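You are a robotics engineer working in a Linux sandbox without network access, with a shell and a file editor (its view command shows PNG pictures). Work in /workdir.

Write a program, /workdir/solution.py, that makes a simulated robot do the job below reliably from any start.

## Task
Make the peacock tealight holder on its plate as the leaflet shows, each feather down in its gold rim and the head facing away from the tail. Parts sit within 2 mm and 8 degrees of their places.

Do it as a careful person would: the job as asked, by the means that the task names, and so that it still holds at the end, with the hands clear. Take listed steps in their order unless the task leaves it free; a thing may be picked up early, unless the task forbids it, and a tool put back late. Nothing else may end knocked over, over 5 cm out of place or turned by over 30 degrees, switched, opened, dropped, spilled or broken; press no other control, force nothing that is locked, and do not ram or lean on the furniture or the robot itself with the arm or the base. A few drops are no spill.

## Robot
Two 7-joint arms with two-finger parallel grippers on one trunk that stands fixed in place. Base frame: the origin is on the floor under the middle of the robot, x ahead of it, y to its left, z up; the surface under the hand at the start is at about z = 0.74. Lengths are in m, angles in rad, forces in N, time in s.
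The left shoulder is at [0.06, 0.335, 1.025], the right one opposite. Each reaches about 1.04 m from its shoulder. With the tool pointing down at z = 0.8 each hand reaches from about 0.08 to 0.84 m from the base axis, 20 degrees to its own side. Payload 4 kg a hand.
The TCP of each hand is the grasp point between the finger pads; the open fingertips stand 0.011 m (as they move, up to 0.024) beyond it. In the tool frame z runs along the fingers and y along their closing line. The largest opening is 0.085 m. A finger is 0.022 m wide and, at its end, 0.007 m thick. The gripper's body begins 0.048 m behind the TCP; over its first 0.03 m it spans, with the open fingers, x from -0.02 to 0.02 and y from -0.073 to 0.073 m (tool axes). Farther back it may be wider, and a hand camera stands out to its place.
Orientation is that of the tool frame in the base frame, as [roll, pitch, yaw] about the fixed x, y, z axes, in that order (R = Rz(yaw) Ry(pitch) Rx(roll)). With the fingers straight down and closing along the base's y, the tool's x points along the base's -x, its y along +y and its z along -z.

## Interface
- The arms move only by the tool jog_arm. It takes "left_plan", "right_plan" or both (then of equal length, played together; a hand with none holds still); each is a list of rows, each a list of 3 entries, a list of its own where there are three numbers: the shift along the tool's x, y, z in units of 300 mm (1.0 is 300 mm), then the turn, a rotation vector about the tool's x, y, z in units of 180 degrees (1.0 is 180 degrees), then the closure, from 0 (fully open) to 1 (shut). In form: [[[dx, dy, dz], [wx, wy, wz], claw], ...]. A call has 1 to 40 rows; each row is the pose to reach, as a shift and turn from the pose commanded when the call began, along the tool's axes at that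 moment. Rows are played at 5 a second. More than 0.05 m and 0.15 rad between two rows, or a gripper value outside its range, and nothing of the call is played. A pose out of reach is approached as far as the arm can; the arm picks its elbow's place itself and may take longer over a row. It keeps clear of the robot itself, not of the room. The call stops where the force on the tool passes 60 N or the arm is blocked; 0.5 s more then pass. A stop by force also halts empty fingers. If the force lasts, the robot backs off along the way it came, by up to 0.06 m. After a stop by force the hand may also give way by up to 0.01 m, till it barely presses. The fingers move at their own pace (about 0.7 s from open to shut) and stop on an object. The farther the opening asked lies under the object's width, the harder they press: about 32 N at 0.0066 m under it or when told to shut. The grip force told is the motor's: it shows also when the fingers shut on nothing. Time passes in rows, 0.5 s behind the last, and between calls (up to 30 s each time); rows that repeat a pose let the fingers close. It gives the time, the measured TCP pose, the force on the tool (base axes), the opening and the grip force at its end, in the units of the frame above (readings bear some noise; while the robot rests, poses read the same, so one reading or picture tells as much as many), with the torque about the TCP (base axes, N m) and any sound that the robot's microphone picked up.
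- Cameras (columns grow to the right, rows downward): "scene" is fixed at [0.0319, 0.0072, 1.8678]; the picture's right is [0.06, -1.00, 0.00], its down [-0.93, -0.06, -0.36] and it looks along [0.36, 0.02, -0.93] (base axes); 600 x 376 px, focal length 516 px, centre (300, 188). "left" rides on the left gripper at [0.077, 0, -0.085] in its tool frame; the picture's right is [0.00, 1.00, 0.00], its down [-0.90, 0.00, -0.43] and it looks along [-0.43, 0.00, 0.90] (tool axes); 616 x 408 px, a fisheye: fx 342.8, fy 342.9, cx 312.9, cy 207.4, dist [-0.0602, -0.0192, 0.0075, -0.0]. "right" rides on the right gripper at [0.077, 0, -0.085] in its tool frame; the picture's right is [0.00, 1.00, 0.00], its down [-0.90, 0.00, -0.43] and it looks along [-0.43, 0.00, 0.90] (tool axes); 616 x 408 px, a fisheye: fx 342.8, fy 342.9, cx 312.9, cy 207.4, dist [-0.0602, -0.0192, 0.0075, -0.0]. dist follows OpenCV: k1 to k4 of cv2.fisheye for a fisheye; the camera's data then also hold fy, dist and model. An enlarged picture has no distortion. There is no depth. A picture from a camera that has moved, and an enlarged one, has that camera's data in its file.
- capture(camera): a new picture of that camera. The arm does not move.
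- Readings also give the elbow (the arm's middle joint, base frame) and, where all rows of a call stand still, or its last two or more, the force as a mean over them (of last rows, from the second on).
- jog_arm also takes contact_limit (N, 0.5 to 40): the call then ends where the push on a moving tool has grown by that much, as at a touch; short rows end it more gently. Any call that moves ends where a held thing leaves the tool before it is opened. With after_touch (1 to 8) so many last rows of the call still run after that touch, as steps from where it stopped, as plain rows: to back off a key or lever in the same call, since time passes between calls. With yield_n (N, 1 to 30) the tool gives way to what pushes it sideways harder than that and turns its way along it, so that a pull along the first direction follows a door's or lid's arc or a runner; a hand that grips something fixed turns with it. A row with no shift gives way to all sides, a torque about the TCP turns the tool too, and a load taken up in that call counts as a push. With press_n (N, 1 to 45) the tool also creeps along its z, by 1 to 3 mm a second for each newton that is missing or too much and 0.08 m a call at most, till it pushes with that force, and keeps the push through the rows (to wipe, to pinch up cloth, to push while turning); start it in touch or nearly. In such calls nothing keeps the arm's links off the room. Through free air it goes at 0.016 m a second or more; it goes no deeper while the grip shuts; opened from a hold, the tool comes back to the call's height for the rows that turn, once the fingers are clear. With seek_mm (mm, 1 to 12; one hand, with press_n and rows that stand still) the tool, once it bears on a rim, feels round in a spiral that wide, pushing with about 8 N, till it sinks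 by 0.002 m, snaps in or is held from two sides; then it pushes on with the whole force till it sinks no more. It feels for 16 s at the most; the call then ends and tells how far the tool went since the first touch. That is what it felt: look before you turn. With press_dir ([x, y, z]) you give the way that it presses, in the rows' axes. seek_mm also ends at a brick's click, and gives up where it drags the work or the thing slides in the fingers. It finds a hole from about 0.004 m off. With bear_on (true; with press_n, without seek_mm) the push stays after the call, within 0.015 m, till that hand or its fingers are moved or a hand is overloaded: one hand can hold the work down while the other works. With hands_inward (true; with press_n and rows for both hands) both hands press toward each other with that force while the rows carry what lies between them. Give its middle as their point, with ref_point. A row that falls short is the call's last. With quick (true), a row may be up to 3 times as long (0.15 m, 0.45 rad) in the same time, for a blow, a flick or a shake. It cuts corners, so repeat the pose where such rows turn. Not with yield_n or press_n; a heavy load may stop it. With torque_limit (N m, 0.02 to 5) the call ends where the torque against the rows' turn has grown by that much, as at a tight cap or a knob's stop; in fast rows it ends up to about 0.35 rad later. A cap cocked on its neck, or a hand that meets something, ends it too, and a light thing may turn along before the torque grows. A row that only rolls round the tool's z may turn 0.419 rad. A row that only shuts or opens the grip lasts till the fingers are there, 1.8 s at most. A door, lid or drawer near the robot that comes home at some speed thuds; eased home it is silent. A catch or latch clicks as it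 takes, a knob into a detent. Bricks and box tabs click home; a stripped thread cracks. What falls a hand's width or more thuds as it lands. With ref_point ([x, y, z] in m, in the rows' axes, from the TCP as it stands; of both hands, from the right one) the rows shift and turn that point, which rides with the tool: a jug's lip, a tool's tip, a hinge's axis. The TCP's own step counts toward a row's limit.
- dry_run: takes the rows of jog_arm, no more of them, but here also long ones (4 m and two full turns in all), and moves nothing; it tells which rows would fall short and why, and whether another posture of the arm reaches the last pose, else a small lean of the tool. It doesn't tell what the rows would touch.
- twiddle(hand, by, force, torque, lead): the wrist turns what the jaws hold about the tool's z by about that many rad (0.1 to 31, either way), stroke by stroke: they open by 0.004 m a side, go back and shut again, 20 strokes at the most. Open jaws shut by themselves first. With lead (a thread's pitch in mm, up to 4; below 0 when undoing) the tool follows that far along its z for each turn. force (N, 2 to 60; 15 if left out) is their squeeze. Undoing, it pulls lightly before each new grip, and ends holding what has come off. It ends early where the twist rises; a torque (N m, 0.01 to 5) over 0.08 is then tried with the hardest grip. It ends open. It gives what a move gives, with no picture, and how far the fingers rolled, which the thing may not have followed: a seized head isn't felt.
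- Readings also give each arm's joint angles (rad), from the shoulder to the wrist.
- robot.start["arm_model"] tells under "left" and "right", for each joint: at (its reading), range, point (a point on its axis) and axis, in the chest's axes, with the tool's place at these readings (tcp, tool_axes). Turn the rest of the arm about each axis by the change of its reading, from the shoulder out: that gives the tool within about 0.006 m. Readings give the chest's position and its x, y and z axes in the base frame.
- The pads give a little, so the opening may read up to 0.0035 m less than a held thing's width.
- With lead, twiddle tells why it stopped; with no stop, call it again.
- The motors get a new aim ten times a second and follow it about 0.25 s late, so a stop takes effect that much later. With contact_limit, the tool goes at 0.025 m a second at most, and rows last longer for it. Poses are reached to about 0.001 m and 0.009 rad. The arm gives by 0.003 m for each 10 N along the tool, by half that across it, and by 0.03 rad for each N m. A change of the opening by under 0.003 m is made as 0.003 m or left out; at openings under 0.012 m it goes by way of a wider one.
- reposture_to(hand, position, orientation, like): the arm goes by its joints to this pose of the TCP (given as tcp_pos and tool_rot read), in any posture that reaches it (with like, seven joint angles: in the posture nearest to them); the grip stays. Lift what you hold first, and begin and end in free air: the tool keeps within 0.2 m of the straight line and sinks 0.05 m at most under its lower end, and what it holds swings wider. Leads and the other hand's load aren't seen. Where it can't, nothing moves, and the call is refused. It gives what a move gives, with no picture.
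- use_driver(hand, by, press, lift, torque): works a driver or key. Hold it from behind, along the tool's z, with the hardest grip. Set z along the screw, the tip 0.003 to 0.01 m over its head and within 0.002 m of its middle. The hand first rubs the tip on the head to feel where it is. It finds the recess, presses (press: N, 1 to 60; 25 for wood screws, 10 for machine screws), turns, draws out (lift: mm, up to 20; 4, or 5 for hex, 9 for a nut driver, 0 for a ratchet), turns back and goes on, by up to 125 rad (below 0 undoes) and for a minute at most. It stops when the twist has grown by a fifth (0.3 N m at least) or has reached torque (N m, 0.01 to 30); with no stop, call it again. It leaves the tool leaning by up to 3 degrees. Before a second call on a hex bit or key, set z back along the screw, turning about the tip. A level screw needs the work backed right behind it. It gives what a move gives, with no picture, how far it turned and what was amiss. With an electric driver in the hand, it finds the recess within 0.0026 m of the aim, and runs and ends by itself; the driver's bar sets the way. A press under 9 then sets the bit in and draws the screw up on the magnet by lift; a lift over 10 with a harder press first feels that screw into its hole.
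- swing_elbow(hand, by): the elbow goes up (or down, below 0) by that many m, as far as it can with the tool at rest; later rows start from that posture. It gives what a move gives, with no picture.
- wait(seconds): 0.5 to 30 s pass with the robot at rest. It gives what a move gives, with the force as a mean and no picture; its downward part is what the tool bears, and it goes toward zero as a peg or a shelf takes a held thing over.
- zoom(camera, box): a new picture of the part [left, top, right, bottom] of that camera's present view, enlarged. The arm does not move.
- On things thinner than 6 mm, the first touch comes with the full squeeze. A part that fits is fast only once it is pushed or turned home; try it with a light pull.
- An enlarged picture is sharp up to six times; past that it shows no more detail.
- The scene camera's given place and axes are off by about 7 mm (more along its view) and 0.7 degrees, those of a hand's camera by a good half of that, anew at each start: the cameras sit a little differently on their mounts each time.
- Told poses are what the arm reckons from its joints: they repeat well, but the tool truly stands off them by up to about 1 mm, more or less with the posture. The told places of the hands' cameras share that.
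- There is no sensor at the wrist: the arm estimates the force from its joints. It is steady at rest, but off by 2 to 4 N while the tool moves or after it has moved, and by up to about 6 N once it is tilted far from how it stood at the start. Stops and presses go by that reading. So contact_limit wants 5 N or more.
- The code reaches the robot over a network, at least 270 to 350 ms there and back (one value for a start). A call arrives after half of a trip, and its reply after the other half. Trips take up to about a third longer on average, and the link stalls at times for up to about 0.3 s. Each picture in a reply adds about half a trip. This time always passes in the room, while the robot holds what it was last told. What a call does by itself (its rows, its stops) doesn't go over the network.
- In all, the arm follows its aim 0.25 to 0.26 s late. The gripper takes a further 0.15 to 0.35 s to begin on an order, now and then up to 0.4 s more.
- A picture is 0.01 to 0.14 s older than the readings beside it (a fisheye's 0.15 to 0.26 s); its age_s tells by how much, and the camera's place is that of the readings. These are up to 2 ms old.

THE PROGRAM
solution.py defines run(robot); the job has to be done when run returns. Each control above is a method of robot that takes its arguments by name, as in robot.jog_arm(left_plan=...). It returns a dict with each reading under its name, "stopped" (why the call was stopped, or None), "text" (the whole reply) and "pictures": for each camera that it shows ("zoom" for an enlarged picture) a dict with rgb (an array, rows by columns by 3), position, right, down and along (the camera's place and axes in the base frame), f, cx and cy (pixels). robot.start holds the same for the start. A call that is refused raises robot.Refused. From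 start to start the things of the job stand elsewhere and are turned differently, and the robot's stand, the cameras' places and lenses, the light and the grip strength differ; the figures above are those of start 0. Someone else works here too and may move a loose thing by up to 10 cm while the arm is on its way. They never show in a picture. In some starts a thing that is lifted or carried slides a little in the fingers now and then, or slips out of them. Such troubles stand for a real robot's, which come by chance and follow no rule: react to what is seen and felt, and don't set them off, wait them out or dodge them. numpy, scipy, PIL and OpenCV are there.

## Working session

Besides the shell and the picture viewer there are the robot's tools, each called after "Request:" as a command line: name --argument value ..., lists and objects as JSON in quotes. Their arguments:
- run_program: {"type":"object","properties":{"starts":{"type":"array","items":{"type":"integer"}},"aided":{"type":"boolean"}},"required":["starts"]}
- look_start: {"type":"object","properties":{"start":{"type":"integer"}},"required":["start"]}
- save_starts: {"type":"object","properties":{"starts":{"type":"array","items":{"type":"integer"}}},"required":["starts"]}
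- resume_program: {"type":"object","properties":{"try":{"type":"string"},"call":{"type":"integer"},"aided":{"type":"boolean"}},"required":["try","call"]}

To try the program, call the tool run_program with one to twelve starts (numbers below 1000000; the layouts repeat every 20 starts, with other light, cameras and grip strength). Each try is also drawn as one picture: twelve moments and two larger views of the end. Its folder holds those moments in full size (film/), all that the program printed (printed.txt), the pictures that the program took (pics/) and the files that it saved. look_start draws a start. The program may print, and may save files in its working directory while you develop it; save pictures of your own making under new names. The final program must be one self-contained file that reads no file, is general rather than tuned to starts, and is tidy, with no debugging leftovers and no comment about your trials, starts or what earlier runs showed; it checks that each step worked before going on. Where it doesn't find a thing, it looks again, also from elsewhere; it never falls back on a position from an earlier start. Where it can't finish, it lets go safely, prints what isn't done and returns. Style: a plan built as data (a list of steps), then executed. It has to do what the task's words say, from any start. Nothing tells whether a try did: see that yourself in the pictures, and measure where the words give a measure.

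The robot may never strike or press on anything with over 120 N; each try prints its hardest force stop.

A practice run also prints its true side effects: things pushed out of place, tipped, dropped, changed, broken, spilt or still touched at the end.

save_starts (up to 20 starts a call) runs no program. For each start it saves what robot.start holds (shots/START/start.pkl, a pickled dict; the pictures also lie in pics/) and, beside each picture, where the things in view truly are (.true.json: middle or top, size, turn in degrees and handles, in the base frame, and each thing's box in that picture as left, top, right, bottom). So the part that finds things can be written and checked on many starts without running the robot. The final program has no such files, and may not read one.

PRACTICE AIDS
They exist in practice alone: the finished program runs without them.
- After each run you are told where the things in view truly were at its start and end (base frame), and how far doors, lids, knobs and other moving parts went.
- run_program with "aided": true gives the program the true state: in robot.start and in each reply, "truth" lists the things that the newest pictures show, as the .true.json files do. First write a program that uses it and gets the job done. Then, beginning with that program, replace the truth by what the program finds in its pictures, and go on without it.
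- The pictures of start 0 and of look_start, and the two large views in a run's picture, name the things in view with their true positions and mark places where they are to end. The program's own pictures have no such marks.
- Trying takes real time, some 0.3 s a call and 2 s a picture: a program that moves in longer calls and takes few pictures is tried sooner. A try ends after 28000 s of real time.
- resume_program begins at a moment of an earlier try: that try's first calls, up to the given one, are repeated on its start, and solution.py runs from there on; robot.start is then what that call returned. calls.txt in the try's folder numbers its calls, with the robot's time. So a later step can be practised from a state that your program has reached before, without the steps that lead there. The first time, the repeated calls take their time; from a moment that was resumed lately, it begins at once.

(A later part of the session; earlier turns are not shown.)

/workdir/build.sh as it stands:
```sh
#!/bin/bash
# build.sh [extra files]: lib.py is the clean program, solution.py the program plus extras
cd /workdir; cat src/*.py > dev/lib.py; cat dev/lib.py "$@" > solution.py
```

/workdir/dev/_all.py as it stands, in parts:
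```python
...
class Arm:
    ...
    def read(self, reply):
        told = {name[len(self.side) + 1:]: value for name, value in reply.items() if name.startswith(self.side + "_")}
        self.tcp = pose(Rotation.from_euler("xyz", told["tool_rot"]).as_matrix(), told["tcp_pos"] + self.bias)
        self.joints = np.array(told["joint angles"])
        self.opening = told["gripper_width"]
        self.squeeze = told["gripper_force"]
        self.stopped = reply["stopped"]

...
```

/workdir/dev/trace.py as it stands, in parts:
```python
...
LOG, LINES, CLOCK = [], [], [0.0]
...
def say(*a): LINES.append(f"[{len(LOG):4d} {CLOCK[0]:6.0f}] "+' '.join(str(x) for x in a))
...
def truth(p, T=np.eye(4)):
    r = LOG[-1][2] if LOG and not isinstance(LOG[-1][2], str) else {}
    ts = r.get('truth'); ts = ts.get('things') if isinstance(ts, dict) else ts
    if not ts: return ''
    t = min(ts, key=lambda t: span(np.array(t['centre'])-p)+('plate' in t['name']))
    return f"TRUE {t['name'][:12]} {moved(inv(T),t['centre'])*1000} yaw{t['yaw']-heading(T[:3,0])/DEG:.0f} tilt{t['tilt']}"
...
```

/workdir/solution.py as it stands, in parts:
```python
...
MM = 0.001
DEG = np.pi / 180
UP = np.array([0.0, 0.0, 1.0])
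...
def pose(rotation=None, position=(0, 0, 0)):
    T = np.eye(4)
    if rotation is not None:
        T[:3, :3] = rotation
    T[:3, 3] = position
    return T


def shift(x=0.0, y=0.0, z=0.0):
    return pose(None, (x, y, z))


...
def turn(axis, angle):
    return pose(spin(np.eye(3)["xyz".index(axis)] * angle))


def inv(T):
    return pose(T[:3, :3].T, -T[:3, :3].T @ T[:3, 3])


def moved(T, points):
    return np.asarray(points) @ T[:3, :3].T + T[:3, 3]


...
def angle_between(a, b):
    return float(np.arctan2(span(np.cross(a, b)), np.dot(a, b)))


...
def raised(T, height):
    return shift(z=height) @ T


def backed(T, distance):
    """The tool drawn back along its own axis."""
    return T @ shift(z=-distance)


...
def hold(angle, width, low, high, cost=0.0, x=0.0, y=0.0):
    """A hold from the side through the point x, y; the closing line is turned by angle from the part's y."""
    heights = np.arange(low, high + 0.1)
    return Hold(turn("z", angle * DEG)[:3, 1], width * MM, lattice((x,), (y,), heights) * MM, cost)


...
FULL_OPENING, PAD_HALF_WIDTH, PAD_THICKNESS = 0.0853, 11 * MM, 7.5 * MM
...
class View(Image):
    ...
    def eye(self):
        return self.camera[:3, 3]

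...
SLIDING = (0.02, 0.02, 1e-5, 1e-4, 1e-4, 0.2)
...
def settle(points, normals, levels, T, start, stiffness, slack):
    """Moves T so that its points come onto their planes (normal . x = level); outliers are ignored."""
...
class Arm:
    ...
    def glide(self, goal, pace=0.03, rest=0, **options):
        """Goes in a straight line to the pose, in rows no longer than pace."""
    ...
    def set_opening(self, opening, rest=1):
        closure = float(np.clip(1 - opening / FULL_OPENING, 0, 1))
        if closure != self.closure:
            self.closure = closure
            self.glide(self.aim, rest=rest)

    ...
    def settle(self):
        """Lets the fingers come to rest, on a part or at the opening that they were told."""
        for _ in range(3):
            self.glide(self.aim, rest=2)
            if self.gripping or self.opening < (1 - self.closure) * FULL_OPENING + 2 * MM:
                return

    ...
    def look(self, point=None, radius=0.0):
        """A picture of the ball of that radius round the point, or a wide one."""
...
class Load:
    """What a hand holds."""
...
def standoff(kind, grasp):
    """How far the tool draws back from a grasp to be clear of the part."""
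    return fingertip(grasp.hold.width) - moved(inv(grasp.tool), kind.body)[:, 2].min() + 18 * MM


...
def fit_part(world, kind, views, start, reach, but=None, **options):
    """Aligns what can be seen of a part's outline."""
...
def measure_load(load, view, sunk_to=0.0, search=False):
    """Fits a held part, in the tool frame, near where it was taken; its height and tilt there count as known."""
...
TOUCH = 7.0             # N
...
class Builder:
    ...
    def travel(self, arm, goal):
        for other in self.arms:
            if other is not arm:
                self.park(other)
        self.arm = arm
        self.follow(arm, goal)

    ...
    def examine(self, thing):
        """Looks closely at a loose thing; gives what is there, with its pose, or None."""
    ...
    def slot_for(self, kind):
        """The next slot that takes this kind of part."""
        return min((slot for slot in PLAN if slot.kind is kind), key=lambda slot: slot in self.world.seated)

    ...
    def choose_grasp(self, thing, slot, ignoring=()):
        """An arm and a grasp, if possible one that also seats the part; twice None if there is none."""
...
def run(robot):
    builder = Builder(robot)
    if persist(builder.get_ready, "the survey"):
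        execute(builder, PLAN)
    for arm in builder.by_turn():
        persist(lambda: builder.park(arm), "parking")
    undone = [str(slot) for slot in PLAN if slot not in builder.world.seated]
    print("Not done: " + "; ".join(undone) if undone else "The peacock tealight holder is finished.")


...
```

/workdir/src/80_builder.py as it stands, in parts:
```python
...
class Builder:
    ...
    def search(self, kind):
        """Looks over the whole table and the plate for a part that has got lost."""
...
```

```bash
cd /workdir/dev; cat > bang.py <<'E'
import glob,re,collections
rows=[]
for f in sorted(glob.glob('/workdir/runs/04[0-8]_*/trace.txt')+glob.glob('/workdir/runs/05*/trace.txt')):
    L=open(f).read().split('\n'); cur=None; out=[]; fe=[]
    for l in L:
        m=re.search(r'choose_grasp (\w+) (\w+) w(\d+)',l)
        if m: cur=(m[1][0],int(m[3]))
        m=re.search(r'pick opening ([\d.]+) F ([\d.]+)',l)
        if m and cur:
            if cur[1]==62: out.append(f"{cur[0]}{float(m[1]):.1f}/{float(m[2]):.0f}")
            elif cur[1]==16: fe.append(f"{cur[0]}{float(m[2]):.0f}")
        if 'pick TROUBLE' in l and cur and cur[1]==62 and ('slipped' in l or 'did not' in l): out.append(cur[0]+'SLIP')
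        if ('line_up TROUBLE' in l or 'lay_down TROUBLE' in l) and 'bangle' in l: out.append('later')
    if out: print(f.split('/')[3], ' '.join(fe[:5]), '|', ' '.join(out))
E
python bang.py
```

```text
040_start180 r28 r28 r27 l27 l27 | l54.3/2 l54.0/3 r54.0/3
040_start182 r30 r30 r30 l29 l30 | l54.0/2 r54.5/3 r54.5/3
040_start187 r20 r20 r19 l20 l19 | l54.7/3 r54.5/2 r54.7/3
040_start189 r20 r24 l24 l23 l18 | l54.3/3 l54.3/3 l54.3/3
040_start194 r13 r13 r13 l14 l16 | r54.0/4 r54.8/2 rSLIP r53.6/3 later rSLIP r54.8/3
040_start196 r31 r32 r33 r33 r33 | r54.4/3 r54.0/3 r53.6/3
041_start261 r16 r20 r16 r17 r17 | l54.9/3 l54.9/3 r54.9/3
041_start263 l18 r17 r14 l13 l16 | r54.8/2 r54.4/2 r54.8/2
041_start264 r19 r22 r18 r18 r17 | l54.7/3 l54.7/3 r54.3/3
041_start265 l22 l35 l35 r21 l26 | l54.4/3 r54.4/3 r54.0/3
041_start266 r17 l17 l16 l17 l17 | l54.8/3 l54.8/3 r54.8/2
041_start268 l16 l16 l16 l16 l16 | l54.8/3 r54.8/3 r54.5/3
041_start270 r20 l20 l18 l20 l18 | r54.3/3 r54.3/3 r54.1/2
041_start271 r16 r13 r13 l16 l13 | l54.5/3 r54.0/3 r54.5/3
041_start272 l26 l27 l26 l25 l24 | r54.4/3 r54.4/3 r54.4/4
041_start273 r18 r22 r21 r18 r18 | l54.0/3 r54.5/3 r54.5/3
041_start275 l19 l19 l19 l19 l22 | r54.4/2 r54.4/2 r54.4/2 r54.1/2 r54.1/2
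041_start277 r21 r21 r21 r21 r23 | l54.4/4 r54.0/3 r54.4/3
046_start303 l15 r15 r16 l15 l15 | r54.8/2 r54.8/3 r54.8/2
046_start306 r16 l19 l17 l17 l17 | l54.8/3 l54.8/3 r54.8/4
046_start313 r30 r30 r28 r30 r26 | l52.8/4 l53.2/3 r51.3/4
046_start316 r15 r17 r16 r14 r17 | r53.6/3 r54.0/3 r54.0/3
047_start266 r17 l17 l17 l17 l17 | l54.4/3 l54.8/3 r54.8/3
047_start271 r15 r14 r13 l16 l14 | l54.7/3 r54.0/3 r54.0/3
047_start305 r32 r32 r32 r33 l33 | l54.5/3 r54.0/3 r54.0/3
047_start306 r17 l17 l20 l17 l17 | l54.8/2 l54.4/3 r54.4/3
047_start313 r30 r29 r28 r29 r29 | l52.8/4 r51.3/6 r51.7/4
047_start316 r15 r14 r16 r17 r14 | r52.4/4 later rSLIP r54.4/2 rSLIP r51.6/4 rSLIP r53.6/4
048_start305 r33 r33 r32 l33 | l54.5/4 r54.5/3 r54.0/2
048_start325 l18 l18 l17 l18 | l54.7/3 r54.7/3 r54.5/3
048_start327 r42 r28 l29 l27 l29 | l53.9/2 r53.9/3 r53.9/3
048_start329 l16 l17 l16 l14 l16 | l54.8/3 lSLIP lSLIP lSLIP l54.0/4 l53.6/3
048_start330 r24 l22 l22 l23 l20 | r54.2/3 r54.2/3 r54.2/2
048_start332 l25 l23 l25 l24 r24 | r54.7/3 r54.7/3 r54.4/3
051_start345 r20 r20 r20 r21 r20 | l54.4/3 r54.4/3 r54.4/3
051_start347 r16 r17 r16 l17 r17 | l55.1/2 r54.3/2 r54.3/2
051_start349 r31 r31 l31 l38 l32 | l54.0/3 l54.3/3 l54.0/2
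051_start350 r13 l14 l14 l15 l13 | rSLIP r54.0/3 r52.4/4 rSLIP r55.2/6 later later rSLIP rSLIP r54.5/3
051_start352 l18 l17 l18 l18 l16 | r54.8/3 r54.8/3 r54.4/3
051_start357 l20 l17 l19 l18 r21 | l52.5/4 r51.9/4 r53.6/3
```

```bash
cd /workdir/dev; cat > x_ring.py <<'E'

def execute(b, plan):
    world = b.world
    rings = []
    for t in [t for t in world.things if t.kind.is_ring]:
        if t in world.things:
            t = b.examine(t)
            if t and t.kind.is_ring: rings.append(t)
    rings = [t for t in rings if angle_between(t.pose[:3,2], UP) < 2*DEG] or rings
    stats = defaultdict(list)
    for thing in rings[:2]:
        kind = thing.kind
        arm, grasp = b.choose_grasp(thing, b.slot_for(kind))
        width, back = grasp.hold.width, standoff(kind, grasp)
        b.travel(arm, backed(thing.pose @ grasp.tool, back))
        for trial in range(NV * REPS // len(rings[:2])):
            v = trial % NV
            arm.set_opening(width + 2 * grasp.gap)
            fit = fit_part(world, kind, [arm.look(thing.place, kind.radius + 0.015)], thing.pose, 5 * MM, give=SLIDING)
            if fit.support < 0.45: say('lost'); break
            thing.pose, thing.place = fit.pose, moved(fit.pose, kind.middle)
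            R = grasp.tool
            tool = pose(None, fit.pose[:3,3]) @ pose(rings0(thing)) @ turn('z', ((trial // NV) % 5 - 2) * 7 * DEG) @ R
            arm.glide(backed(tool, back - 12 * MM))
            arm.glide(tool, pace=3 * MM, contact_limit=TOUCH)
            notes = []
            def rec(tag):
                r = LOG[-1][2]
                notes.append(f"{tag}{'!' if arm.stopped else ''} {arm.opening*1000:.1f}/{arm.squeeze:.1f} z{(arm.tcp-tool)[2,3]*1000:.1f} f{r[arm.side+'_wrist_force'][2]:.0f}")
            rec('at')
            close(arm, v, width, rec)
            if arm.stopped: arm.settle(); rec('settle')
            arm.glide(raised(arm.aim, 22 * MM), pace=0.01); rec('lift')
            if arm.stopped or not arm.gripping: arm.settle(); rec('settle')
            ok = arm.gripping
            if ok:
                view = arm.look(moved(arm.aim @ inv(R), kind.middle), 0.06)
                notes.append(truth(moved(view.tool @ inv(R), kind.middle), view.tool)[17:])
                arm.glide(raised(tool, 3*MM), pace=5*MM)
                arm.set_opening(width - 2 * MM, rest=2)
            arm.set_opening(width + 2 * grasp.gap)
            arm.glide(backed(tool, back), pace=0.02)
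            stats[v].append(('.' if not any('!' in n for n in notes) else 'c') if ok else 'X')
            say('TRIAL', v, ok, ' | '.join(notes))
    for v in sorted(stats): print(v, ''.join(stats[v]))
_R0 = {}
def rings0(thing): return _R0.setdefault(thing, thing.pose[:3,:3].copy())
def closure(o): return float(np.clip(1 - o / FULL_OPENING, 0, 1))
def close(arm, v, width, rec):
    if v == 0:
        arm.set_opening(width - 9*MM)
    if v == 1:
        arm.set_opening(width - 1.5*MM); rec('touch')
        arm.closure = closure(width - 9*MM); arm.glide(raised(arm.aim, 3*MM), pace=1*MM, rest=3)
    if v == 2:
        arm.glide(raised(arm.aim, 1.5*MM)); arm.set_opening(width - 13*MM)
    if v == 3:
        arm.set_opening(width - 6*MM)
    if v == 4:
        arm.set_opening(width - 4*MM); rec('touch')
        arm.glide(raised(arm.aim, 3*MM)); rec('up'); arm.set_opening(width - 9*MM)
    rec('shut')
NV, REPS = 5, 10
E
cd ..; ./build.sh dev/trace.py dev/x_ring.py; sed -i 's/print("Not done: " + "; ".join(undone) if undone else "The peacock tealight holder is finished.")/pass/' solution.py; python -c "import solution"
```

```text
(no output)
```

Request:
run_program --starts '[350,329,316,194]' --aided true

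```text
start 350: the program ran to its end; ended at 1010 s after 616 calls; force stops 0; side effects: none; picture: runs/052_start350/film.png
truly, at the start (base frame, m): peacock plate middle [0.513, -0.025, 0.772], turned -90.0 degrees; purple silk bangle middle [0.361, -0.282, 0.756], turned -96.0 degrees; gold silk bangle middle [0.363, -0.375, 0.752], turned -40.0 degrees; purple silk bangle middle [0.507, -0.289, 0.756], turned 93.0 degrees; candle cup middle [0.481, -0.211, 0.761], turned 101.0 degrees; tealight middle [0.621, -0.204, 0.759], turned 98.0 degrees; peacock head middle [0.524, -0.387, 0.78], turned 64.0 degrees; large teal feather middle [0.737, 0.218, 0.746], turned -124.0 degrees; large blue feather middle [0.619, 0.222, 0.757], turned 79.0 degrees; large teal feather middle [0.458, 0.25, 0.757], turned 148.0 degrees; large blue feather middle [0.484, 0.143, 0.757], turned 20.0 degrees; large teal feather middle [0.471, 0.331, 0.753], turned 97.0 degrees; large blue feather middle [0.571, 0.337, 0.749], turned 18.0 degrees; large teal feather middle [0.352, 0.131, 0.757], turned -135.0 degrees; small green feather middle [0.353, 0.067, 0.757], turned -137.0 degrees; small green feather middle [0.351, 0.314, 0.757], turned 39.0 degrees
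truly, at the end (base frame, m): peacock plate middle [0.513, -0.025, 0.772], turned -90.0 degrees; purple silk bangle middle [0.354, -0.278, 0.756], turned -76.0 degrees; gold silk bangle middle [0.362, -0.375, 0.752], turned -41.0 degrees; purple silk bangle middle [0.502, -0.291, 0.756], turned 116.0 degrees; candle cup middle [0.481, -0.211, 0.761], turned 101.0 degrees; tealight middle [0.621, -0.204, 0.759], turned 98.0 degrees; peacock head middle [0.524, -0.387, 0.78], turned 64.0 degrees; large teal feather middle [0.737, 0.218, 0.746], turned -124.0 degrees; large blue feather middle [0.619, 0.222, 0.757], turned 79.0 degrees; large teal feather middle [0.458, 0.25, 0.757], turned 148.0 degrees; large blue feather middle [0.484, 0.143, 0.757], turned 20.0 degrees; large teal feather middle [0.471, 0.332, 0.753], turned 95.0 degrees; large blue feather middle [0.571, 0.337, 0.749], turned 18.0 degrees; large teal feather middle [0.352, 0.131, 0.757], turned -135.0 degrees; small green feather middle [0.353, 0.067, 0.757], turned -137.0 degrees; small green feather middle [0.351, 0.314, 0.757], turned 39.0 degrees
0 cXXXcXcXX.
1 cX....XXXc
2 ..........
3 cccc.....c
4 .XX....Xc.
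calls 616 sim 1010 cpu 23 real 792

start 329: the program ran to its end; ended at 1007 s after 611 calls; force stops 0; side effects: none; picture: runs/052_start329/film.png
truly, at the start (base frame, m): peacock plate middle [0.463, 0.025, 0.772], turned -90.0 degrees; purple silk bangle middle [0.291, -0.002, 0.754], turned 173.0 degrees; gold silk bangle middle [0.292, -0.322, 0.751], turned -54.0 degrees; purple silk bangle middle [0.418, -0.266, 0.756], turned -107.0 degrees; candle cup middle [0.478, -0.174, 0.761], turned -84.0 degrees; tealight middle [0.617, -0.227, 0.748], turned 117.0 degrees; peacock head middle [0.54, -0.303, 0.791], turned 26.0 degrees; large teal feather middle [0.65, 0.28, 0.746], turned 78.0 degrees; large blue feather middle [0.579, 0.266, 0.757], turned 139.0 degrees; large teal feather middle [0.533, 0.404, 0.746], turned -133.0 degrees; large blue feather middle [0.331, 0.246, 0.757], turned 140.0 degrees; large teal feather middle [0.374, 0.326, 0.757], turned -71.0 degrees; large blue feather middle [0.49, 0.337, 0.757], turned -30.0 degrees; large teal feather middle [0.478, 0.271, 0.757], turned -35.0 degrees; small green feather middle [0.588, 0.328, 0.757], turned -97.0 degrees; small green feather middle [0.381, 0.268, 0.757], turned -155.0 degrees
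truly, at the end (base frame, m): peacock plate middle [0.463, 0.025, 0.772], turned -90.0 degrees; purple silk bangle middle [0.29, -0.002, 0.754], turned 173.0 degrees; gold silk bangle middle [0.292, -0.323, 0.751], turned -55.0 degrees; purple silk bangle middle [0.412, -0.265, 0.756], turned -58.0 degrees; candle cup middle [0.478, -0.174, 0.761], turned -84.0 degrees; tealight middle [0.617, -0.227, 0.748], turned 117.0 degrees; peacock head middle [0.54, -0.303, 0.791], turned 26.0 degrees; large teal feather middle [0.65, 0.28, 0.746], turned 78.0 degrees; large blue feather middle [0.579, 0.266, 0.757], turned 139.0 degrees; large teal feather middle [0.533, 0.404, 0.746], turned -133.0 degrees; large blue feather middle [0.331, 0.246, 0.757], turned 140.0 degrees; large teal feather middle [0.374, 0.326, 0.757], turned -71.0 degrees; large blue feather middle [0.49, 0.337, 0.757], turned -30.0 degrees; large teal feather middle [0.478, 0.271, 0.757], turned -35.0 degrees; small green feather middle [0.588, 0.328, 0.757], turned -97.0 degrees; small green feather middle [0.381, 0.268, 0.757], turned -155.0 degrees
0 XX.cXcXXXX
1 .c.XX.X.XX
2 ....c....c
3 .cccc.cc.X
4 ccccX...Xc
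calls 611 sim 1006 cpu 21 real 786

start 316: the program ran to its end; ended at 1019 s after 624 calls; force stops 0; side effects: none; picture: runs/052_start316/film.png
truly, at the start (base frame, m): peacock plate middle [0.579, -0.177, 0.772], turned 94.0 degrees; purple silk bangle middle [0.396, -0.375, 0.756], turned 129.0 degrees; gold silk bangle middle [0.456, -0.494, 0.756], turned 49.0 degrees; purple silk bangle middle [0.577, -0.567, 0.745], turned 29.0 degrees; candle cup middle [0.545, -0.37, 0.761], turned -90.0 degrees; tealight middle [0.656, -0.407, 0.759], turned 25.0 degrees; peacock head middle [0.593, -0.471, 0.791], turned 107.0 degrees; large teal feather middle [0.644, 0.004, 0.757], turned -17.0 degrees; large blue feather middle [0.787, 0.058, 0.746], turned 56.0 degrees; large teal feather middle [0.592, 0.227, 0.746], turned 9.0 degrees; large blue feather middle [0.417, -0.089, 0.757], turned 7.0 degrees; large teal feather middle [0.639, 0.199, 0.746], turned 155.0 degrees; large blue feather middle [0.536, 0.127, 0.757], turned -153.0 degrees; large teal feather middle [0.462, 0.059, 0.757], turned -92.0 degrees; small green feather middle [0.415, -0.048, 0.757], turned -169.0 degrees; small green feather middle [0.419, -0.17, 0.757], turned 126.0 degrees
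truly, at the end (base frame, m): peacock plate middle [0.579, -0.177, 0.772], turned 94.0 degrees; purple silk bangle middle [0.396, -0.375, 0.755], turned 130.0 degrees; gold silk bangle middle [0.457, -0.49, 0.756], turned 64.0 degrees; purple silk bangle middle [0.574, -0.562, 0.745], turned 48.0 degrees; candle cup middle [0.545, -0.37, 0.761], turned -90.0 degrees; tealight middle [0.656, -0.407, 0.759], turned 25.0 degrees; peacock head middle [0.593, -0.471, 0.791], turned 107.0 degrees; large teal feather middle [0.644, 0.004, 0.757], turned -17.0 degrees; large blue feather middle [0.787, 0.058, 0.746], turned 56.0 degrees; large teal feather middle [0.592, 0.227, 0.746], turned 9.0 degrees; large blue feather middle [0.417, -0.089, 0.757], turned 7.0 degrees; large teal feather middle [0.639, 0.199, 0.746], turned 155.0 degrees; large blue feather middle [0.536, 0.127, 0.757], turned -153.0 degrees; large teal feather middle [0.462, 0.059, 0.757], turned -92.0 degrees; small green feather middle [0.415, -0.048, 0.757], turned -169.0 degrees; small green feather middle [0.419, -0.17, 0.757], turned 126.0 degrees
0 .Xc.X.c...
1 .cXX.ccX.X
2 ......X...
3 .ccccc....
4 cXcc.Xc..c
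calls 624 sim 1019 cpu 23 real 768

start 194: the program ran to its end; ended at 960 s after 602 calls; force stops 0; side effects: none; picture: runs/052_start194/film.png
truly, at the start (base frame, m): peacock plate middle [0.513, -0.125, 0.772], turned -90.0 degrees; purple silk bangle middle [0.336, -0.184, 0.753], turned 39.0 degrees; gold silk bangle middle [0.375, -0.402, 0.756], turned -125.0 degrees; purple silk bangle middle [0.597, -0.494, 0.751], turned -131.0 degrees; candle cup middle [0.519, -0.347, 0.761], turned -87.0 degrees; tealight middle [0.649, -0.379, 0.756], turned -34.0 degrees; peacock head middle [0.555, -0.423, 0.791], turned 5.0 degrees; large teal feather middle [0.594, 0.054, 0.757], turned -17.0 degrees; large blue feather middle [0.594, 0.115, 0.757], turned 12.0 degrees; large teal feather middle [0.508, 0.167, 0.757], turned 128.0 degrees; large blue feather middle [0.358, 0.194, 0.757], turned 84.0 degrees; large teal feather middle [0.428, 0.276, 0.746], turned -169.0 degrees; large blue feather middle [0.45, 0.148, 0.757], turned 105.0 degrees; large teal feather middle [0.356, -0.069, 0.757], turned -123.0 degrees; small green feather middle [0.659, 0.202, 0.746], turned -116.0 degrees; small green feather middle [0.483, 0.085, 0.757], turned 121.0 degrees
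truly, at the end (base frame, m): peacock plate middle [0.513, -0.125, 0.772], turned -90.0 degrees; purple silk bangle middle [0.336, -0.184, 0.753], turned 39.0 degrees; gold silk bangle middle [0.369, -0.391, 0.756], turned -57.0 degrees; purple silk bangle middle [0.597, -0.495, 0.751], turned -131.0 degrees; candle cup middle [0.519, -0.347, 0.761], turned -87.0 degrees; tealight middle [0.65, -0.379, 0.756], turned -34.0 degrees; peacock head middle [0.556, -0.423, 0.791], turned 5.0 degrees; large teal feather middle [0.594, 0.054, 0.757], turned -17.0 degrees; large blue feather middle [0.594, 0.115, 0.757], turned 12.0 degrees; large teal feather middle [0.508, 0.167, 0.757], turned 128.0 degrees; large blue feather middle [0.358, 0.194, 0.757], turned 84.0 degrees; large teal feather middle [0.428, 0.276, 0.746], turned -169.0 degrees; large blue feather middle [0.45, 0.148, 0.757], turned 105.0 degrees; large teal feather middle [0.356, -0.069, 0.757], turned -123.0 degrees; small green feather middle [0.659, 0.202, 0.746], turned -116.0 degrees; small green feather middle [0.483, 0.085, 0.757], turned 121.0 degrees
0 cXXXXX.XXX
1 XccX...X.X
2 X.c.......
3 c.cXcccc.X
4 ..c.XX...X
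calls 602 sim 960 cpu 22 real 735
```

```bash
cd /workdir/runs; for r in 350 194; do grep TRIAL 052_start$r/trace.txt | sed 's/.*TRIAL //; s/  */ /g' | sort -s -k1,1 | grep "^[023]" | cut -c1-150; done; grep "TRIAL 2" 052_start316/trace.txt 052_start329/trace.txt | sed 's/.*TRIAL //; s/  */ /g' | cut -c1-150
```

```text
0 True at 70.0/0.1 z0.4 f2 | shut! 54.5/5.7 z0.5 f0 | settle! 52.8/5.4 z1.4 f1 | lift! 54.5/1.2 z10.2 f-2 | settle 54.5/2.3 z10.2 f-1 | [ 0.6 0.3 19.4
0 False at 70.4/0.1 z0.4 f1 | shut! 56.8/1.5 z-0.1 f-0 | settle! 56.8/9.7 z-0.2 f-0 | lift! 53.6/0.0 z21.9 f-3 | settle 53.6/0.2 z21.9 f-3
0 False at 70.0/0.1 z0.0 f2 | shut 54.5/3.8 z0.5 f5 | lift! 54.0/0.0 z22.0 f0 | settle 54.0/0.1 z22.0 f1
0 False at 70.4/0.0 z-0.7 f2 | shut! 54.7/5.5 z-0.2 f2 | settle! 58.8/10.8 z0.3 f3 | lift! 53.6/0.1 z22.6 f-0 | settle 53.6/0.0 z22.4 f-1
0 True at 70.4/0.0 z0.1 f3 | shut! 58.0/1.3 z-0.0 f2 | settle 54.7/3.5 z0.3 f5 | lift 54.5/2.7 z21.4 f-1 | [-1.2 0. 17.4] yaw10 tilt0
0 False at 70.4/0.1 z-0.1 f2 | shut! 57.3/2.1 z-0.4 f2 | settle! 54.7/1.6 z-0.5 f2 | lift! 56.0/1.1 z21.2 f0 | settle 53.2/0.0 z21.1 f0
0 True at 70.4/0.1 z-0.1 f4 | shut! 63.1/0.1 z-0.4 f4 | settle! 59.2/11.2 z-0.5 f4 | lift 54.0/2.9 z21.2 f-1 | [ 0.2 0.2 17.1] yaw-139 tilt0
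0 False at 70.8/0.1 z0.2 f2 | shut! 61.2/1.6 z-0.2 f2 | settle! 55.6/3.2 z0.2 f2 | lift! 60.8/2.2 z22.3 f-1 | settle 53.6/0.0 z22.0 f-1
0 False at 70.8/0.0 z0.1 f3 | shut! 57.3/3.2 z0.2 f2 | settle 56.8/6.9 z-0.3 f2 | lift! 53.6/0.1 z21.9 f0 | settle 53.6/0.0 z21.9 f0
0 True at 70.4/0.0 z0.4 f4 | shut 54.5/2.9 z0.8 f4 | lift 54.5/3.0 z22.8 f-1 | [-0.9 0.4 18.2] yaw-141 tilt0
2 True at 70.4/0.0 z0.0 f1 | shut 51.7/3.6 z2.0 f0 | lift 50.8/4.5 z23.1 f-0 | [-0.3 0.9 19.4] yaw15 tilt0
2 True at 70.8/0.1 z0.1 f2 | shut 51.2/3.3 z2.2 f3 | lift 50.4/4.7 z24.0 f-2 | [-0.5 0.4 18.9] yaw15 tilt0
2 True at 70.8/0.2 z-0.4 f2 | shut 46.8/13.2 z2.6 f6 | lift 50.8/4.2 z22.8 f-2 | [-0.3 0.5 18. ] yaw15 tilt0
2 True at 70.8/0.1 z0.0 f4 | shut 50.4/2.8 z2.4 f4 | lift 50.8/3.8 z23.9 f-1 | [-0.5 0.8 19.7] yaw15 tilt0
2 True at 70.0/0.0 z-0.1 f3 | shut 51.7/3.8 z1.9 f4 | lift 50.4/4.8 z24.0 f0 | [ 0.3 1. 19.1] yaw14 tilt0
2 True at 70.8/0.1 z0.3 f3 | shut 50.8/2.7 z2.1 f2 | lift 51.2/4.3 z23.9 f-0 | [-0.5 0.6 19.4] yaw-135 tilt0
2 True at 70.4/0.0 z-0.2 f4 | shut 50.8/4.6 z1.6 f3 | lift 50.8/4.1 z23.3 f1 | [-0.4 0.7 18.4] yaw-135 tilt0
2 True at 70.4/0.2 z-0.2 f3 | shut 47.2/14.4 z2.2 f5 | lift 50.8/4.4 z23.5 f1 | [-0.5 -0.1 19.7] yaw-135 tilt0
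2 True at 70.8/0.0 z0.1 f3 | shut 50.8/3.8 z1.9 f4 | lift 50.8/3.9 z23.3 f-1 | [-0.5 0.6 19.5] yaw-135 tilt1
2 True at 70.0/0.0 z-0.1 f4 | shut 50.4/3.8 z1.7 f3 | lift 50.8/4.7 z23.4 f2 | [-0.3 0.4 18.7] yaw-137 tilt0
3 True at 70.4/0.2 z-0.4 f2 | shut! 57.3/1.9 z-0.2 f2 | settle 57.5/1.7 z-0.0 f2 | lift 57.5/1.9 z22.3 f-2 | [-0.1 0.8 17.4] yaw15 tilt0
3 True at 70.4/0.0 z0.4 f0 | shut! 58.0/1.9 z0.0 f0 | settle! 57.5/2.3 z-0.9 f0 | lift 57.3/2.2 z21.2 f-1 | [ 0.1 0.4 16.4] yaw15 tilt0
3 True at 70.4/0.0 z0.2 f4 | shut! 58.0/2.0 z0.4 f3 | settle 57.3/2.3 z0.5 f3 | lift 57.3/1.4 z22.1 f-1 | [-0.5 0.5 18.4] yaw15 tilt0
3 True at 70.4/0.1 z-0.2 f3 | shut! 57.5/4.6 z0.1 f1 | settle 56.0/2.4 z0.6 f2 | lift 56.0/1.5 z22.6 f-2 | [-1.1 0.4 17.7] yaw15 tilt0
3 True at 70.4/0.2 z-0.3 f3 | shut 55.6/3.0 z0.7 f5 | lift 55.2/1.6 z22.3 f-1 | [-0.5 0.1 18.1] yaw15 tilt0
3 True at 70.8/0.0 z0.2 f3 | shut 55.2/2.4 z0.8 f4 | lift 55.2/2.0 z22.3 f-0 | [-1.1 0.2 18.8] yaw-135 tilt0
3 True at 70.4/0.1 z-0.1 f4 | shut 55.2/3.1 z0.6 f5 | lift 54.7/2.1 z21.8 f0 | [-0.6 0.6 19. ] yaw-135 tilt0
3 True at 70.4/0.0 z0.0 f4 | shut 55.2/2.7 z0.6 f5 | lift 55.2/2.3 z21.9 f1 | [-0.7 0.8 17.7] yaw-135 tilt0
3 True at 70.8/0.1 z0.0 f5 | shut 55.2/2.3 z0.7 f6 | lift 54.7/2.0 z22.0 f2 | [-0.8 0.7 18.2] yaw-135 tilt0
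3 True at 70.8/0.1 z0.2 f3 | shut! 57.3/1.2 z-0.1 f2 | settle 57.3/1.4 z0.0 f2 | lift 57.3/1.2 z21.6 f2 | [ 0.3 0.7 16.9] yaw-135 tilt0
0 True at 70.0/0.0 z-0.1 f0 | shut 49.6/10.5 z0.8 f0 | lift! 54.8/6.5 z5.8 f-1 | settle! 55.2/1.7 z5.9 f-1 | [-1.5 -1.1 22.8] yaw-174 tilt0
0 False at 70.8/0.0 z-0.3 f-0 | shut 50.0/13.4 z0.4 f0 | lift! 53.2/0.0 z21.8 f-2 | settle 52.8/0.1 z21.8 f-2
0 False at 70.8/0.1 z-0.1 f1 | shut 49.2/10.3 z1.0 f8 | lift! 56.0/1.7 z22.5 f-0 | settle 53.6/0.1 z22.4 f-0
0 False at 70.4/0.1 z-0.1 f2 | shut! 56.4/10.5 z-0.2 f2 | settle! 55.2/6.0 z-0.2 f1 | lift! 62.8/0.0 z21.5 f-1 | settle 53.2/0.0 z21.5 f-1
0 False at 70.8/0.1 z0.0 f3 | shut! 56.4/10.4 z-0.2 f4 | settle! 56.8/12.0 z-0.5 f2 | lift! 54.0/0.1 z21.6 f-1 | settle 54.0/0.0 z21.4 f-1
0 False at 70.4/0.2 z-0.1 f2 | shut! 54.8/5.2 z-0.1 f0 | settle! 51.2/15.6 z0.8 f6 | lift 53.2/0.1 z21.8 f-0 | settle 53.2/0.2 z21.8 f-0
0 True at 70.8/0.0 z0.1 f2 | shut 54.4/3.4 z0.5 f4 | lift 54.0/3.2 z22.0 f-2 | [-0.8 -0.5 16.7] yaw-141 tilt0
0 False at 70.4/0.0 z-0.1 f2 | shut! 63.2/0.1 z-0.6 f1 | settle! 56.4/1.7 z-0.8 f1 | lift! 53.2/0.0 z21.5 f0 | settle 53.2/0.1 z21.6 f0
0 False at 70.8/0.0 z0.2 f1 | shut! 60.0/6.6 z-0.3 f1 | settle! 56.0/10.4 z-0.2 f1 | lift! 56.0/0.1 z22.0 f-1 | settle 53.2/0.1 z21.8 f-1
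0 False at 70.4/0.1 z-0.1 f1 | shut 53.6/3.9 z0.4 f2 | lift! 63.2/1.4 z22.7 f-2 | settle 53.2/0.1 z22.6 f-2
2 False at 70.0/0.1 z-0.1 f1 | shut 50.4/4.0 z1.6 f0 | lift! 54.0/2.2 z11.0 f-2 | settle 49.6/0.1 z10.9 f-2
2 True at 70.0/0.0 z-0.2 f2 | shut 50.8/4.7 z2.5 f3 | lift 50.8/4.7 z23.6 f-1 | [-1.3 -0.9 19.6] yaw-166 tilt0
2 True at 70.4/0.1 z0.2 f1 | shut! 50.0/6.0 z2.9 f1 | settle 51.2/5.5 z2.8 f0 | lift 50.4/5.1 z24.9 f-2 | [-1.6 -0.8 18.7] yaw-165 tilt0
2 True at 70.4/0.0 z-0.1 f1 | shut 50.4/3.1 z1.8 f3 | lift 50.4/4.7 z23.4 f-1 | [-0.7 -1.4 18.8] yaw-166 tilt0
2 True at 70.8/0.0 z-0.2 f2 | shut 47.2/14.5 z2.5 f8 | lift 50.0/5.3 z23.8 f-1 | [-0.2 -0.8 19. ] yaw-165 tilt0
2 True at 70.8/0.1 z-0.7 f1 | shut 53.2/9.1 z0.4 f0 | lift 51.2/4.8 z23.0 f-1 | [-0.5 -1.2 18.5] yaw-135 tilt0
2 True at 70.0/0.1 z-0.1 f0 | shut 50.8/4.5 z2.0 f-1 | lift 50.8/5.6 z24.1 f-2 | [-0.5 -0.7 18.3] yaw-138 tilt0
2 True at 70.4/0.2 z-0.6 f2 | shut 50.0/3.2 z2.0 f1 | lift 50.4/4.6 z23.6 f-1 | [-0.5 -0.7 18.8] yaw-135 tilt0
2 True at 70.8/0.1 z0.0 f1 | shut 51.2/4.1 z1.8 f3 | lift 50.4/4.9 z23.8 f-1 | [-1.3 -0.8 18.1] yaw-135 tilt0
2 True at 70.4/0.1 z0.2 f1 | shut 50.8/3.8 z2.2 f3 | lift 50.8/4.4 z23.3 f-1 | [-0.1 -1.5 18.7] yaw-135 tilt0
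3 True at 70.8/0.0 z0.3 f1 | shut! 56.8/1.6 z-0.1 f0 | settle 56.8/1.5 z-0.0 f0 | lift 56.8/2.1 z21.7 f-1 | [-0.7 -0.7 16.3] yaw-167 tilt0
3 True at 70.8/0.1 z-0.0 f1 | shut 55.2/3.1 z0.3 f2 | lift 54.8/1.8 z21.8 f-2 | [-1.1 -1.4 16.5] yaw-165 tilt0
3 True at 70.4/0.1 z-0.6 f2 | shut! 57.2/1.8 z-0.7 f1 | settle 56.8/1.1 z-0.7 f1 | lift 56.8/2.1 z21.5 f-0 | [-1.3 -1.2 15.8] yaw-165 tilt0
3 False at 70.4/0.1 z-0.3 f2 | shut! 58.0/2.7 z-0.4 f2 | settle! 58.0/2.6 z-0.8 f2 | lift! 56.4/0.0 z21.3 f-2 | settle 56.4/0.1 z21.2 f-2
3 True at 70.4/0.2 z0.2 f1 | shut! 57.6/2.8 z0.4 f1 | settle 57.2/2.3 z0.4 f1 | lift 57.2/1.6 z22.6 f-1 | [-0.6 -0.6 16.9] yaw-165 tilt0
3 True at 70.4/0.0 z-0.7 f1 | shut! 57.6/3.1 z-0.8 f-0 | settle 57.2/1.3 z-0.7 f-0 | lift 57.2/2.4 z21.4 f-2 | [-0.4 -1. 16.3] yaw-135 tilt0
3 True at 70.0/0.0 z-0.1 f1 | shut! 58.0/2.8 z-0.3 f1 | settle! 57.6/2.0 z-0.5 f0 | lift 57.2/1.0 z21.5 f-2 | settle 57.2/1.5 z21.2 f-2 | [-0.9 -0.8 1
3 True at 70.4/0.0 z-0.4 f0 | shut! 57.2/1.7 z-0.3 f0 | settle 57.2/2.0 z-0.1 f0 | lift 57.2/1.7 z22.5 f-1 | [-1.3 -0.4 16.8] yaw-135 tilt0
3 True at 70.4/0.0 z0.4 f2 | shut 55.2/2.7 z0.9 f3 | lift 54.8/2.4 z22.3 f-2 | [-0.4 -0.8 17.6] yaw-135 tilt0
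3 False at 70.8/0.0 z0.1 f2 | shut! 58.4/1.4 z0.2 f1 | settle 56.0/5.8 z0.6 f1 | lift 56.4/0.0 z22.7 f-1 | settle 56.4/0.0 z22.8 f-1
2 True at 70.4/0.0 z-0.1 f1 | shut 50.8/4.9 z3.1 f3 | lift 50.8/5.4 z23.2 f-2 | [-0.4 -1.3 20. ] yaw-39 tilt0
2 True at 70.8/0.2 z0.0 f1 | shut 50.8/5.2 z1.2 f-1 | lift 50.4/4.1 z23.5 f-1 | [-1.5 -0.9 18.2] yaw-45 tilt0
2 True at 70.4/0.0 z-0.1 f-0 | shut 51.6/6.5 z1.9 f2 | lift 50.4/4.8 z23.6 f-2 | [-0.6 -0.3 19.3] yaw-45 tilt0
2 True at 70.4/0.1 z0.0 f0 | shut 50.8/4.9 z2.2 f2 | lift 50.8/4.3 z23.8 f-2 | [-0.9 -1.2 18.7] yaw-45 tilt0
2 True at 70.0/0.1 z0.5 f-1 | shut 50.4/4.9 z2.1 f-1 | lift 51.2/4.1 z23.5 f-0 | [-0.3 -1.2 20.5] yaw-45 tilt0
2 True at 70.0/0.1 z-0.1 f1 | shut 52.0/4.7 z1.2 f0 | lift 51.2/5.1 z23.8 f-2 | [-0.8 -0.8 18.2] yaw-4 tilt0
2 False at 70.4/0.0 z-0.3 f0 | shut 54.0/3.4 z1.2 f-1 | lift! 48.4/0.0 z24.1 f-1 | settle 49.2/0.0 z24.1 f-1
2 True at 70.4/0.0 z-0.2 f0 | shut 50.4/2.2 z2.3 f2 | lift 51.2/4.3 z23.4 f-2 | [-1. -0.1 19.4] yaw-15 tilt0
2 True at 70.0/0.0 z-0.1 f0 | shut 50.8/1.8 z1.4 f0 | lift 50.4/4.7 z23.6 f-1 | [-1.6 -0.8 18.2] yaw-16 tilt0
2 True at 70.8/0.0 z-0.3 f1 | shut 48.8/19.7 z1.6 f1 | lift 50.8/4.1 z23.3 f-1 | [-0.4 -0.7 18.5] yaw-14 tilt0
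2 True at 70.3/0.0 z0.1 f2 | shut 50.8/5.4 z1.7 f4 | lift 50.8/5.7 z23.2 f-2 | [-0.8 1.2 19.1] yaw-222 tilt0
2 True at 70.3/0.1 z-0.0 f1 | shut 46.8/14.7 z2.4 f6 | lift 50.4/4.4 z24.1 f-1 | [-0.4 1.1 17.5] yaw-225 tilt0
2 True at 70.1/0.0 z0.3 f3 | shut 50.4/4.8 z2.5 f4 | lift 50.8/4.7 z23.7 f1 | [-1.6 0.9 19.7] yaw-228 tilt0
2 True at 70.3/0.1 z0.0 f2 | shut 50.8/3.7 z1.9 f2 | lift 50.4/4.5 z23.9 f-1 | [-0.4 0.9 18.5] yaw-225 tilt0
2 True at 70.3/0.1 z-0.1 f2 | shut! 56.9/16.2 z1.1 f0 | settle 50.8/4.1 z1.4 f1 | lift 50.8/4.2 z23.3 f-1 | [-0.8 0.5 17.6] yaw-225 tilt0
2 True at 70.3/0.0 z-0.3 f1 | shut 50.4/3.7 z2.1 f3 | lift 50.4/4.7 z23.6 f-0 | [-0.3 0.9 18.3] yaw-195 tilt0
2 True at 70.3/0.0 z-0.0 f0 | shut 51.2/4.0 z2.3 f2 | lift 50.4/4.0 z23.3 f-1 | [-1. 0.8 18.5] yaw-195 tilt0
2 True at 70.8/0.0 z-0.2 f3 | shut 50.4/1.9 z2.7 f4 | lift 50.4/4.3 z23.7 f-0 | [-1.2 0.4 18.2] yaw-195 tilt0
2 True at 70.1/0.0 z-0.0 f2 | shut 47.5/16.1 z2.1 f9 | lift 49.6/5.2 z23.7 f1 | [-0.2 0.5 19.1] yaw-195 tilt0
2 True at 70.8/0.0 z0.1 f4 | shut! 55.2/11.5 z1.9 f2 | settle! 54.0/16.8 z1.6 f0 | lift 50.8/4.2 z23.5 f-1 | [-1.3 0.4 18.8] yaw-195 tilt0
```

```bash
cd /workdir/dev; python - <<'E'
s=open('x_ring.py').read()
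i=s.index("def close(arm"); 
s=s[:i]+'''def close(arm, v, width, rec):
    up, sq = ((0, 13), (1.2, 13), (1.2, 16), (2.2, 16), (1.5, 20))[v]
    arm.glide(raised(arm.aim, up*MM)); arm.set_opening(width - sq*MM)
    rec('shut')
NV, REPS = 5, 12
'''
s=s.replace("                arm.glide(raised(tool, 3*MM), pace=5*MM)","                T0 = inv(arm.tcp) @ raised(inv(R) and 0 if False else np.eye(4), 0) if False else None\n                arm.glide(raised(tool, 4*MM), pace=5*MM)").replace("                T0 = inv(arm.tcp) @ raised(inv(R) and 0 if False else np.eye(4), 0) if False else None\n","")
s=s.replace("            ok = arm.gripping\n","            ok = arm.gripping\n").replace("            arm.glide(raised(arm.aim, 22 * MM), pace=0.01); rec('lift')","            missed = inv(arm.tcp) @ tool; held = shift(missed[0, 3], 0, missed[2, 3]) @ inv(R)\n            arm.glide(raised(arm.aim, 22 * MM), pace=0.01); rec('lift')")
s=s.replace("                notes.append(truth(","                seen = measure_load(Load(kind, grasp, held, held), view)\n                notes.append(f's{seen.support:.2f} {moved(seen.pose, kind.middle)*1000}')\n                notes.append(truth(")
open('x_ring.py','w').write(s)
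E
cd ..; ./build.sh dev/trace.py dev/x_ring.py; sed -i 's/print("Not done: " + "; ".join(undone) if undone else "The peacock tealight holder is finished.")/pass/' solution.py; python -c "import solution"
```

```text
(no output)
```

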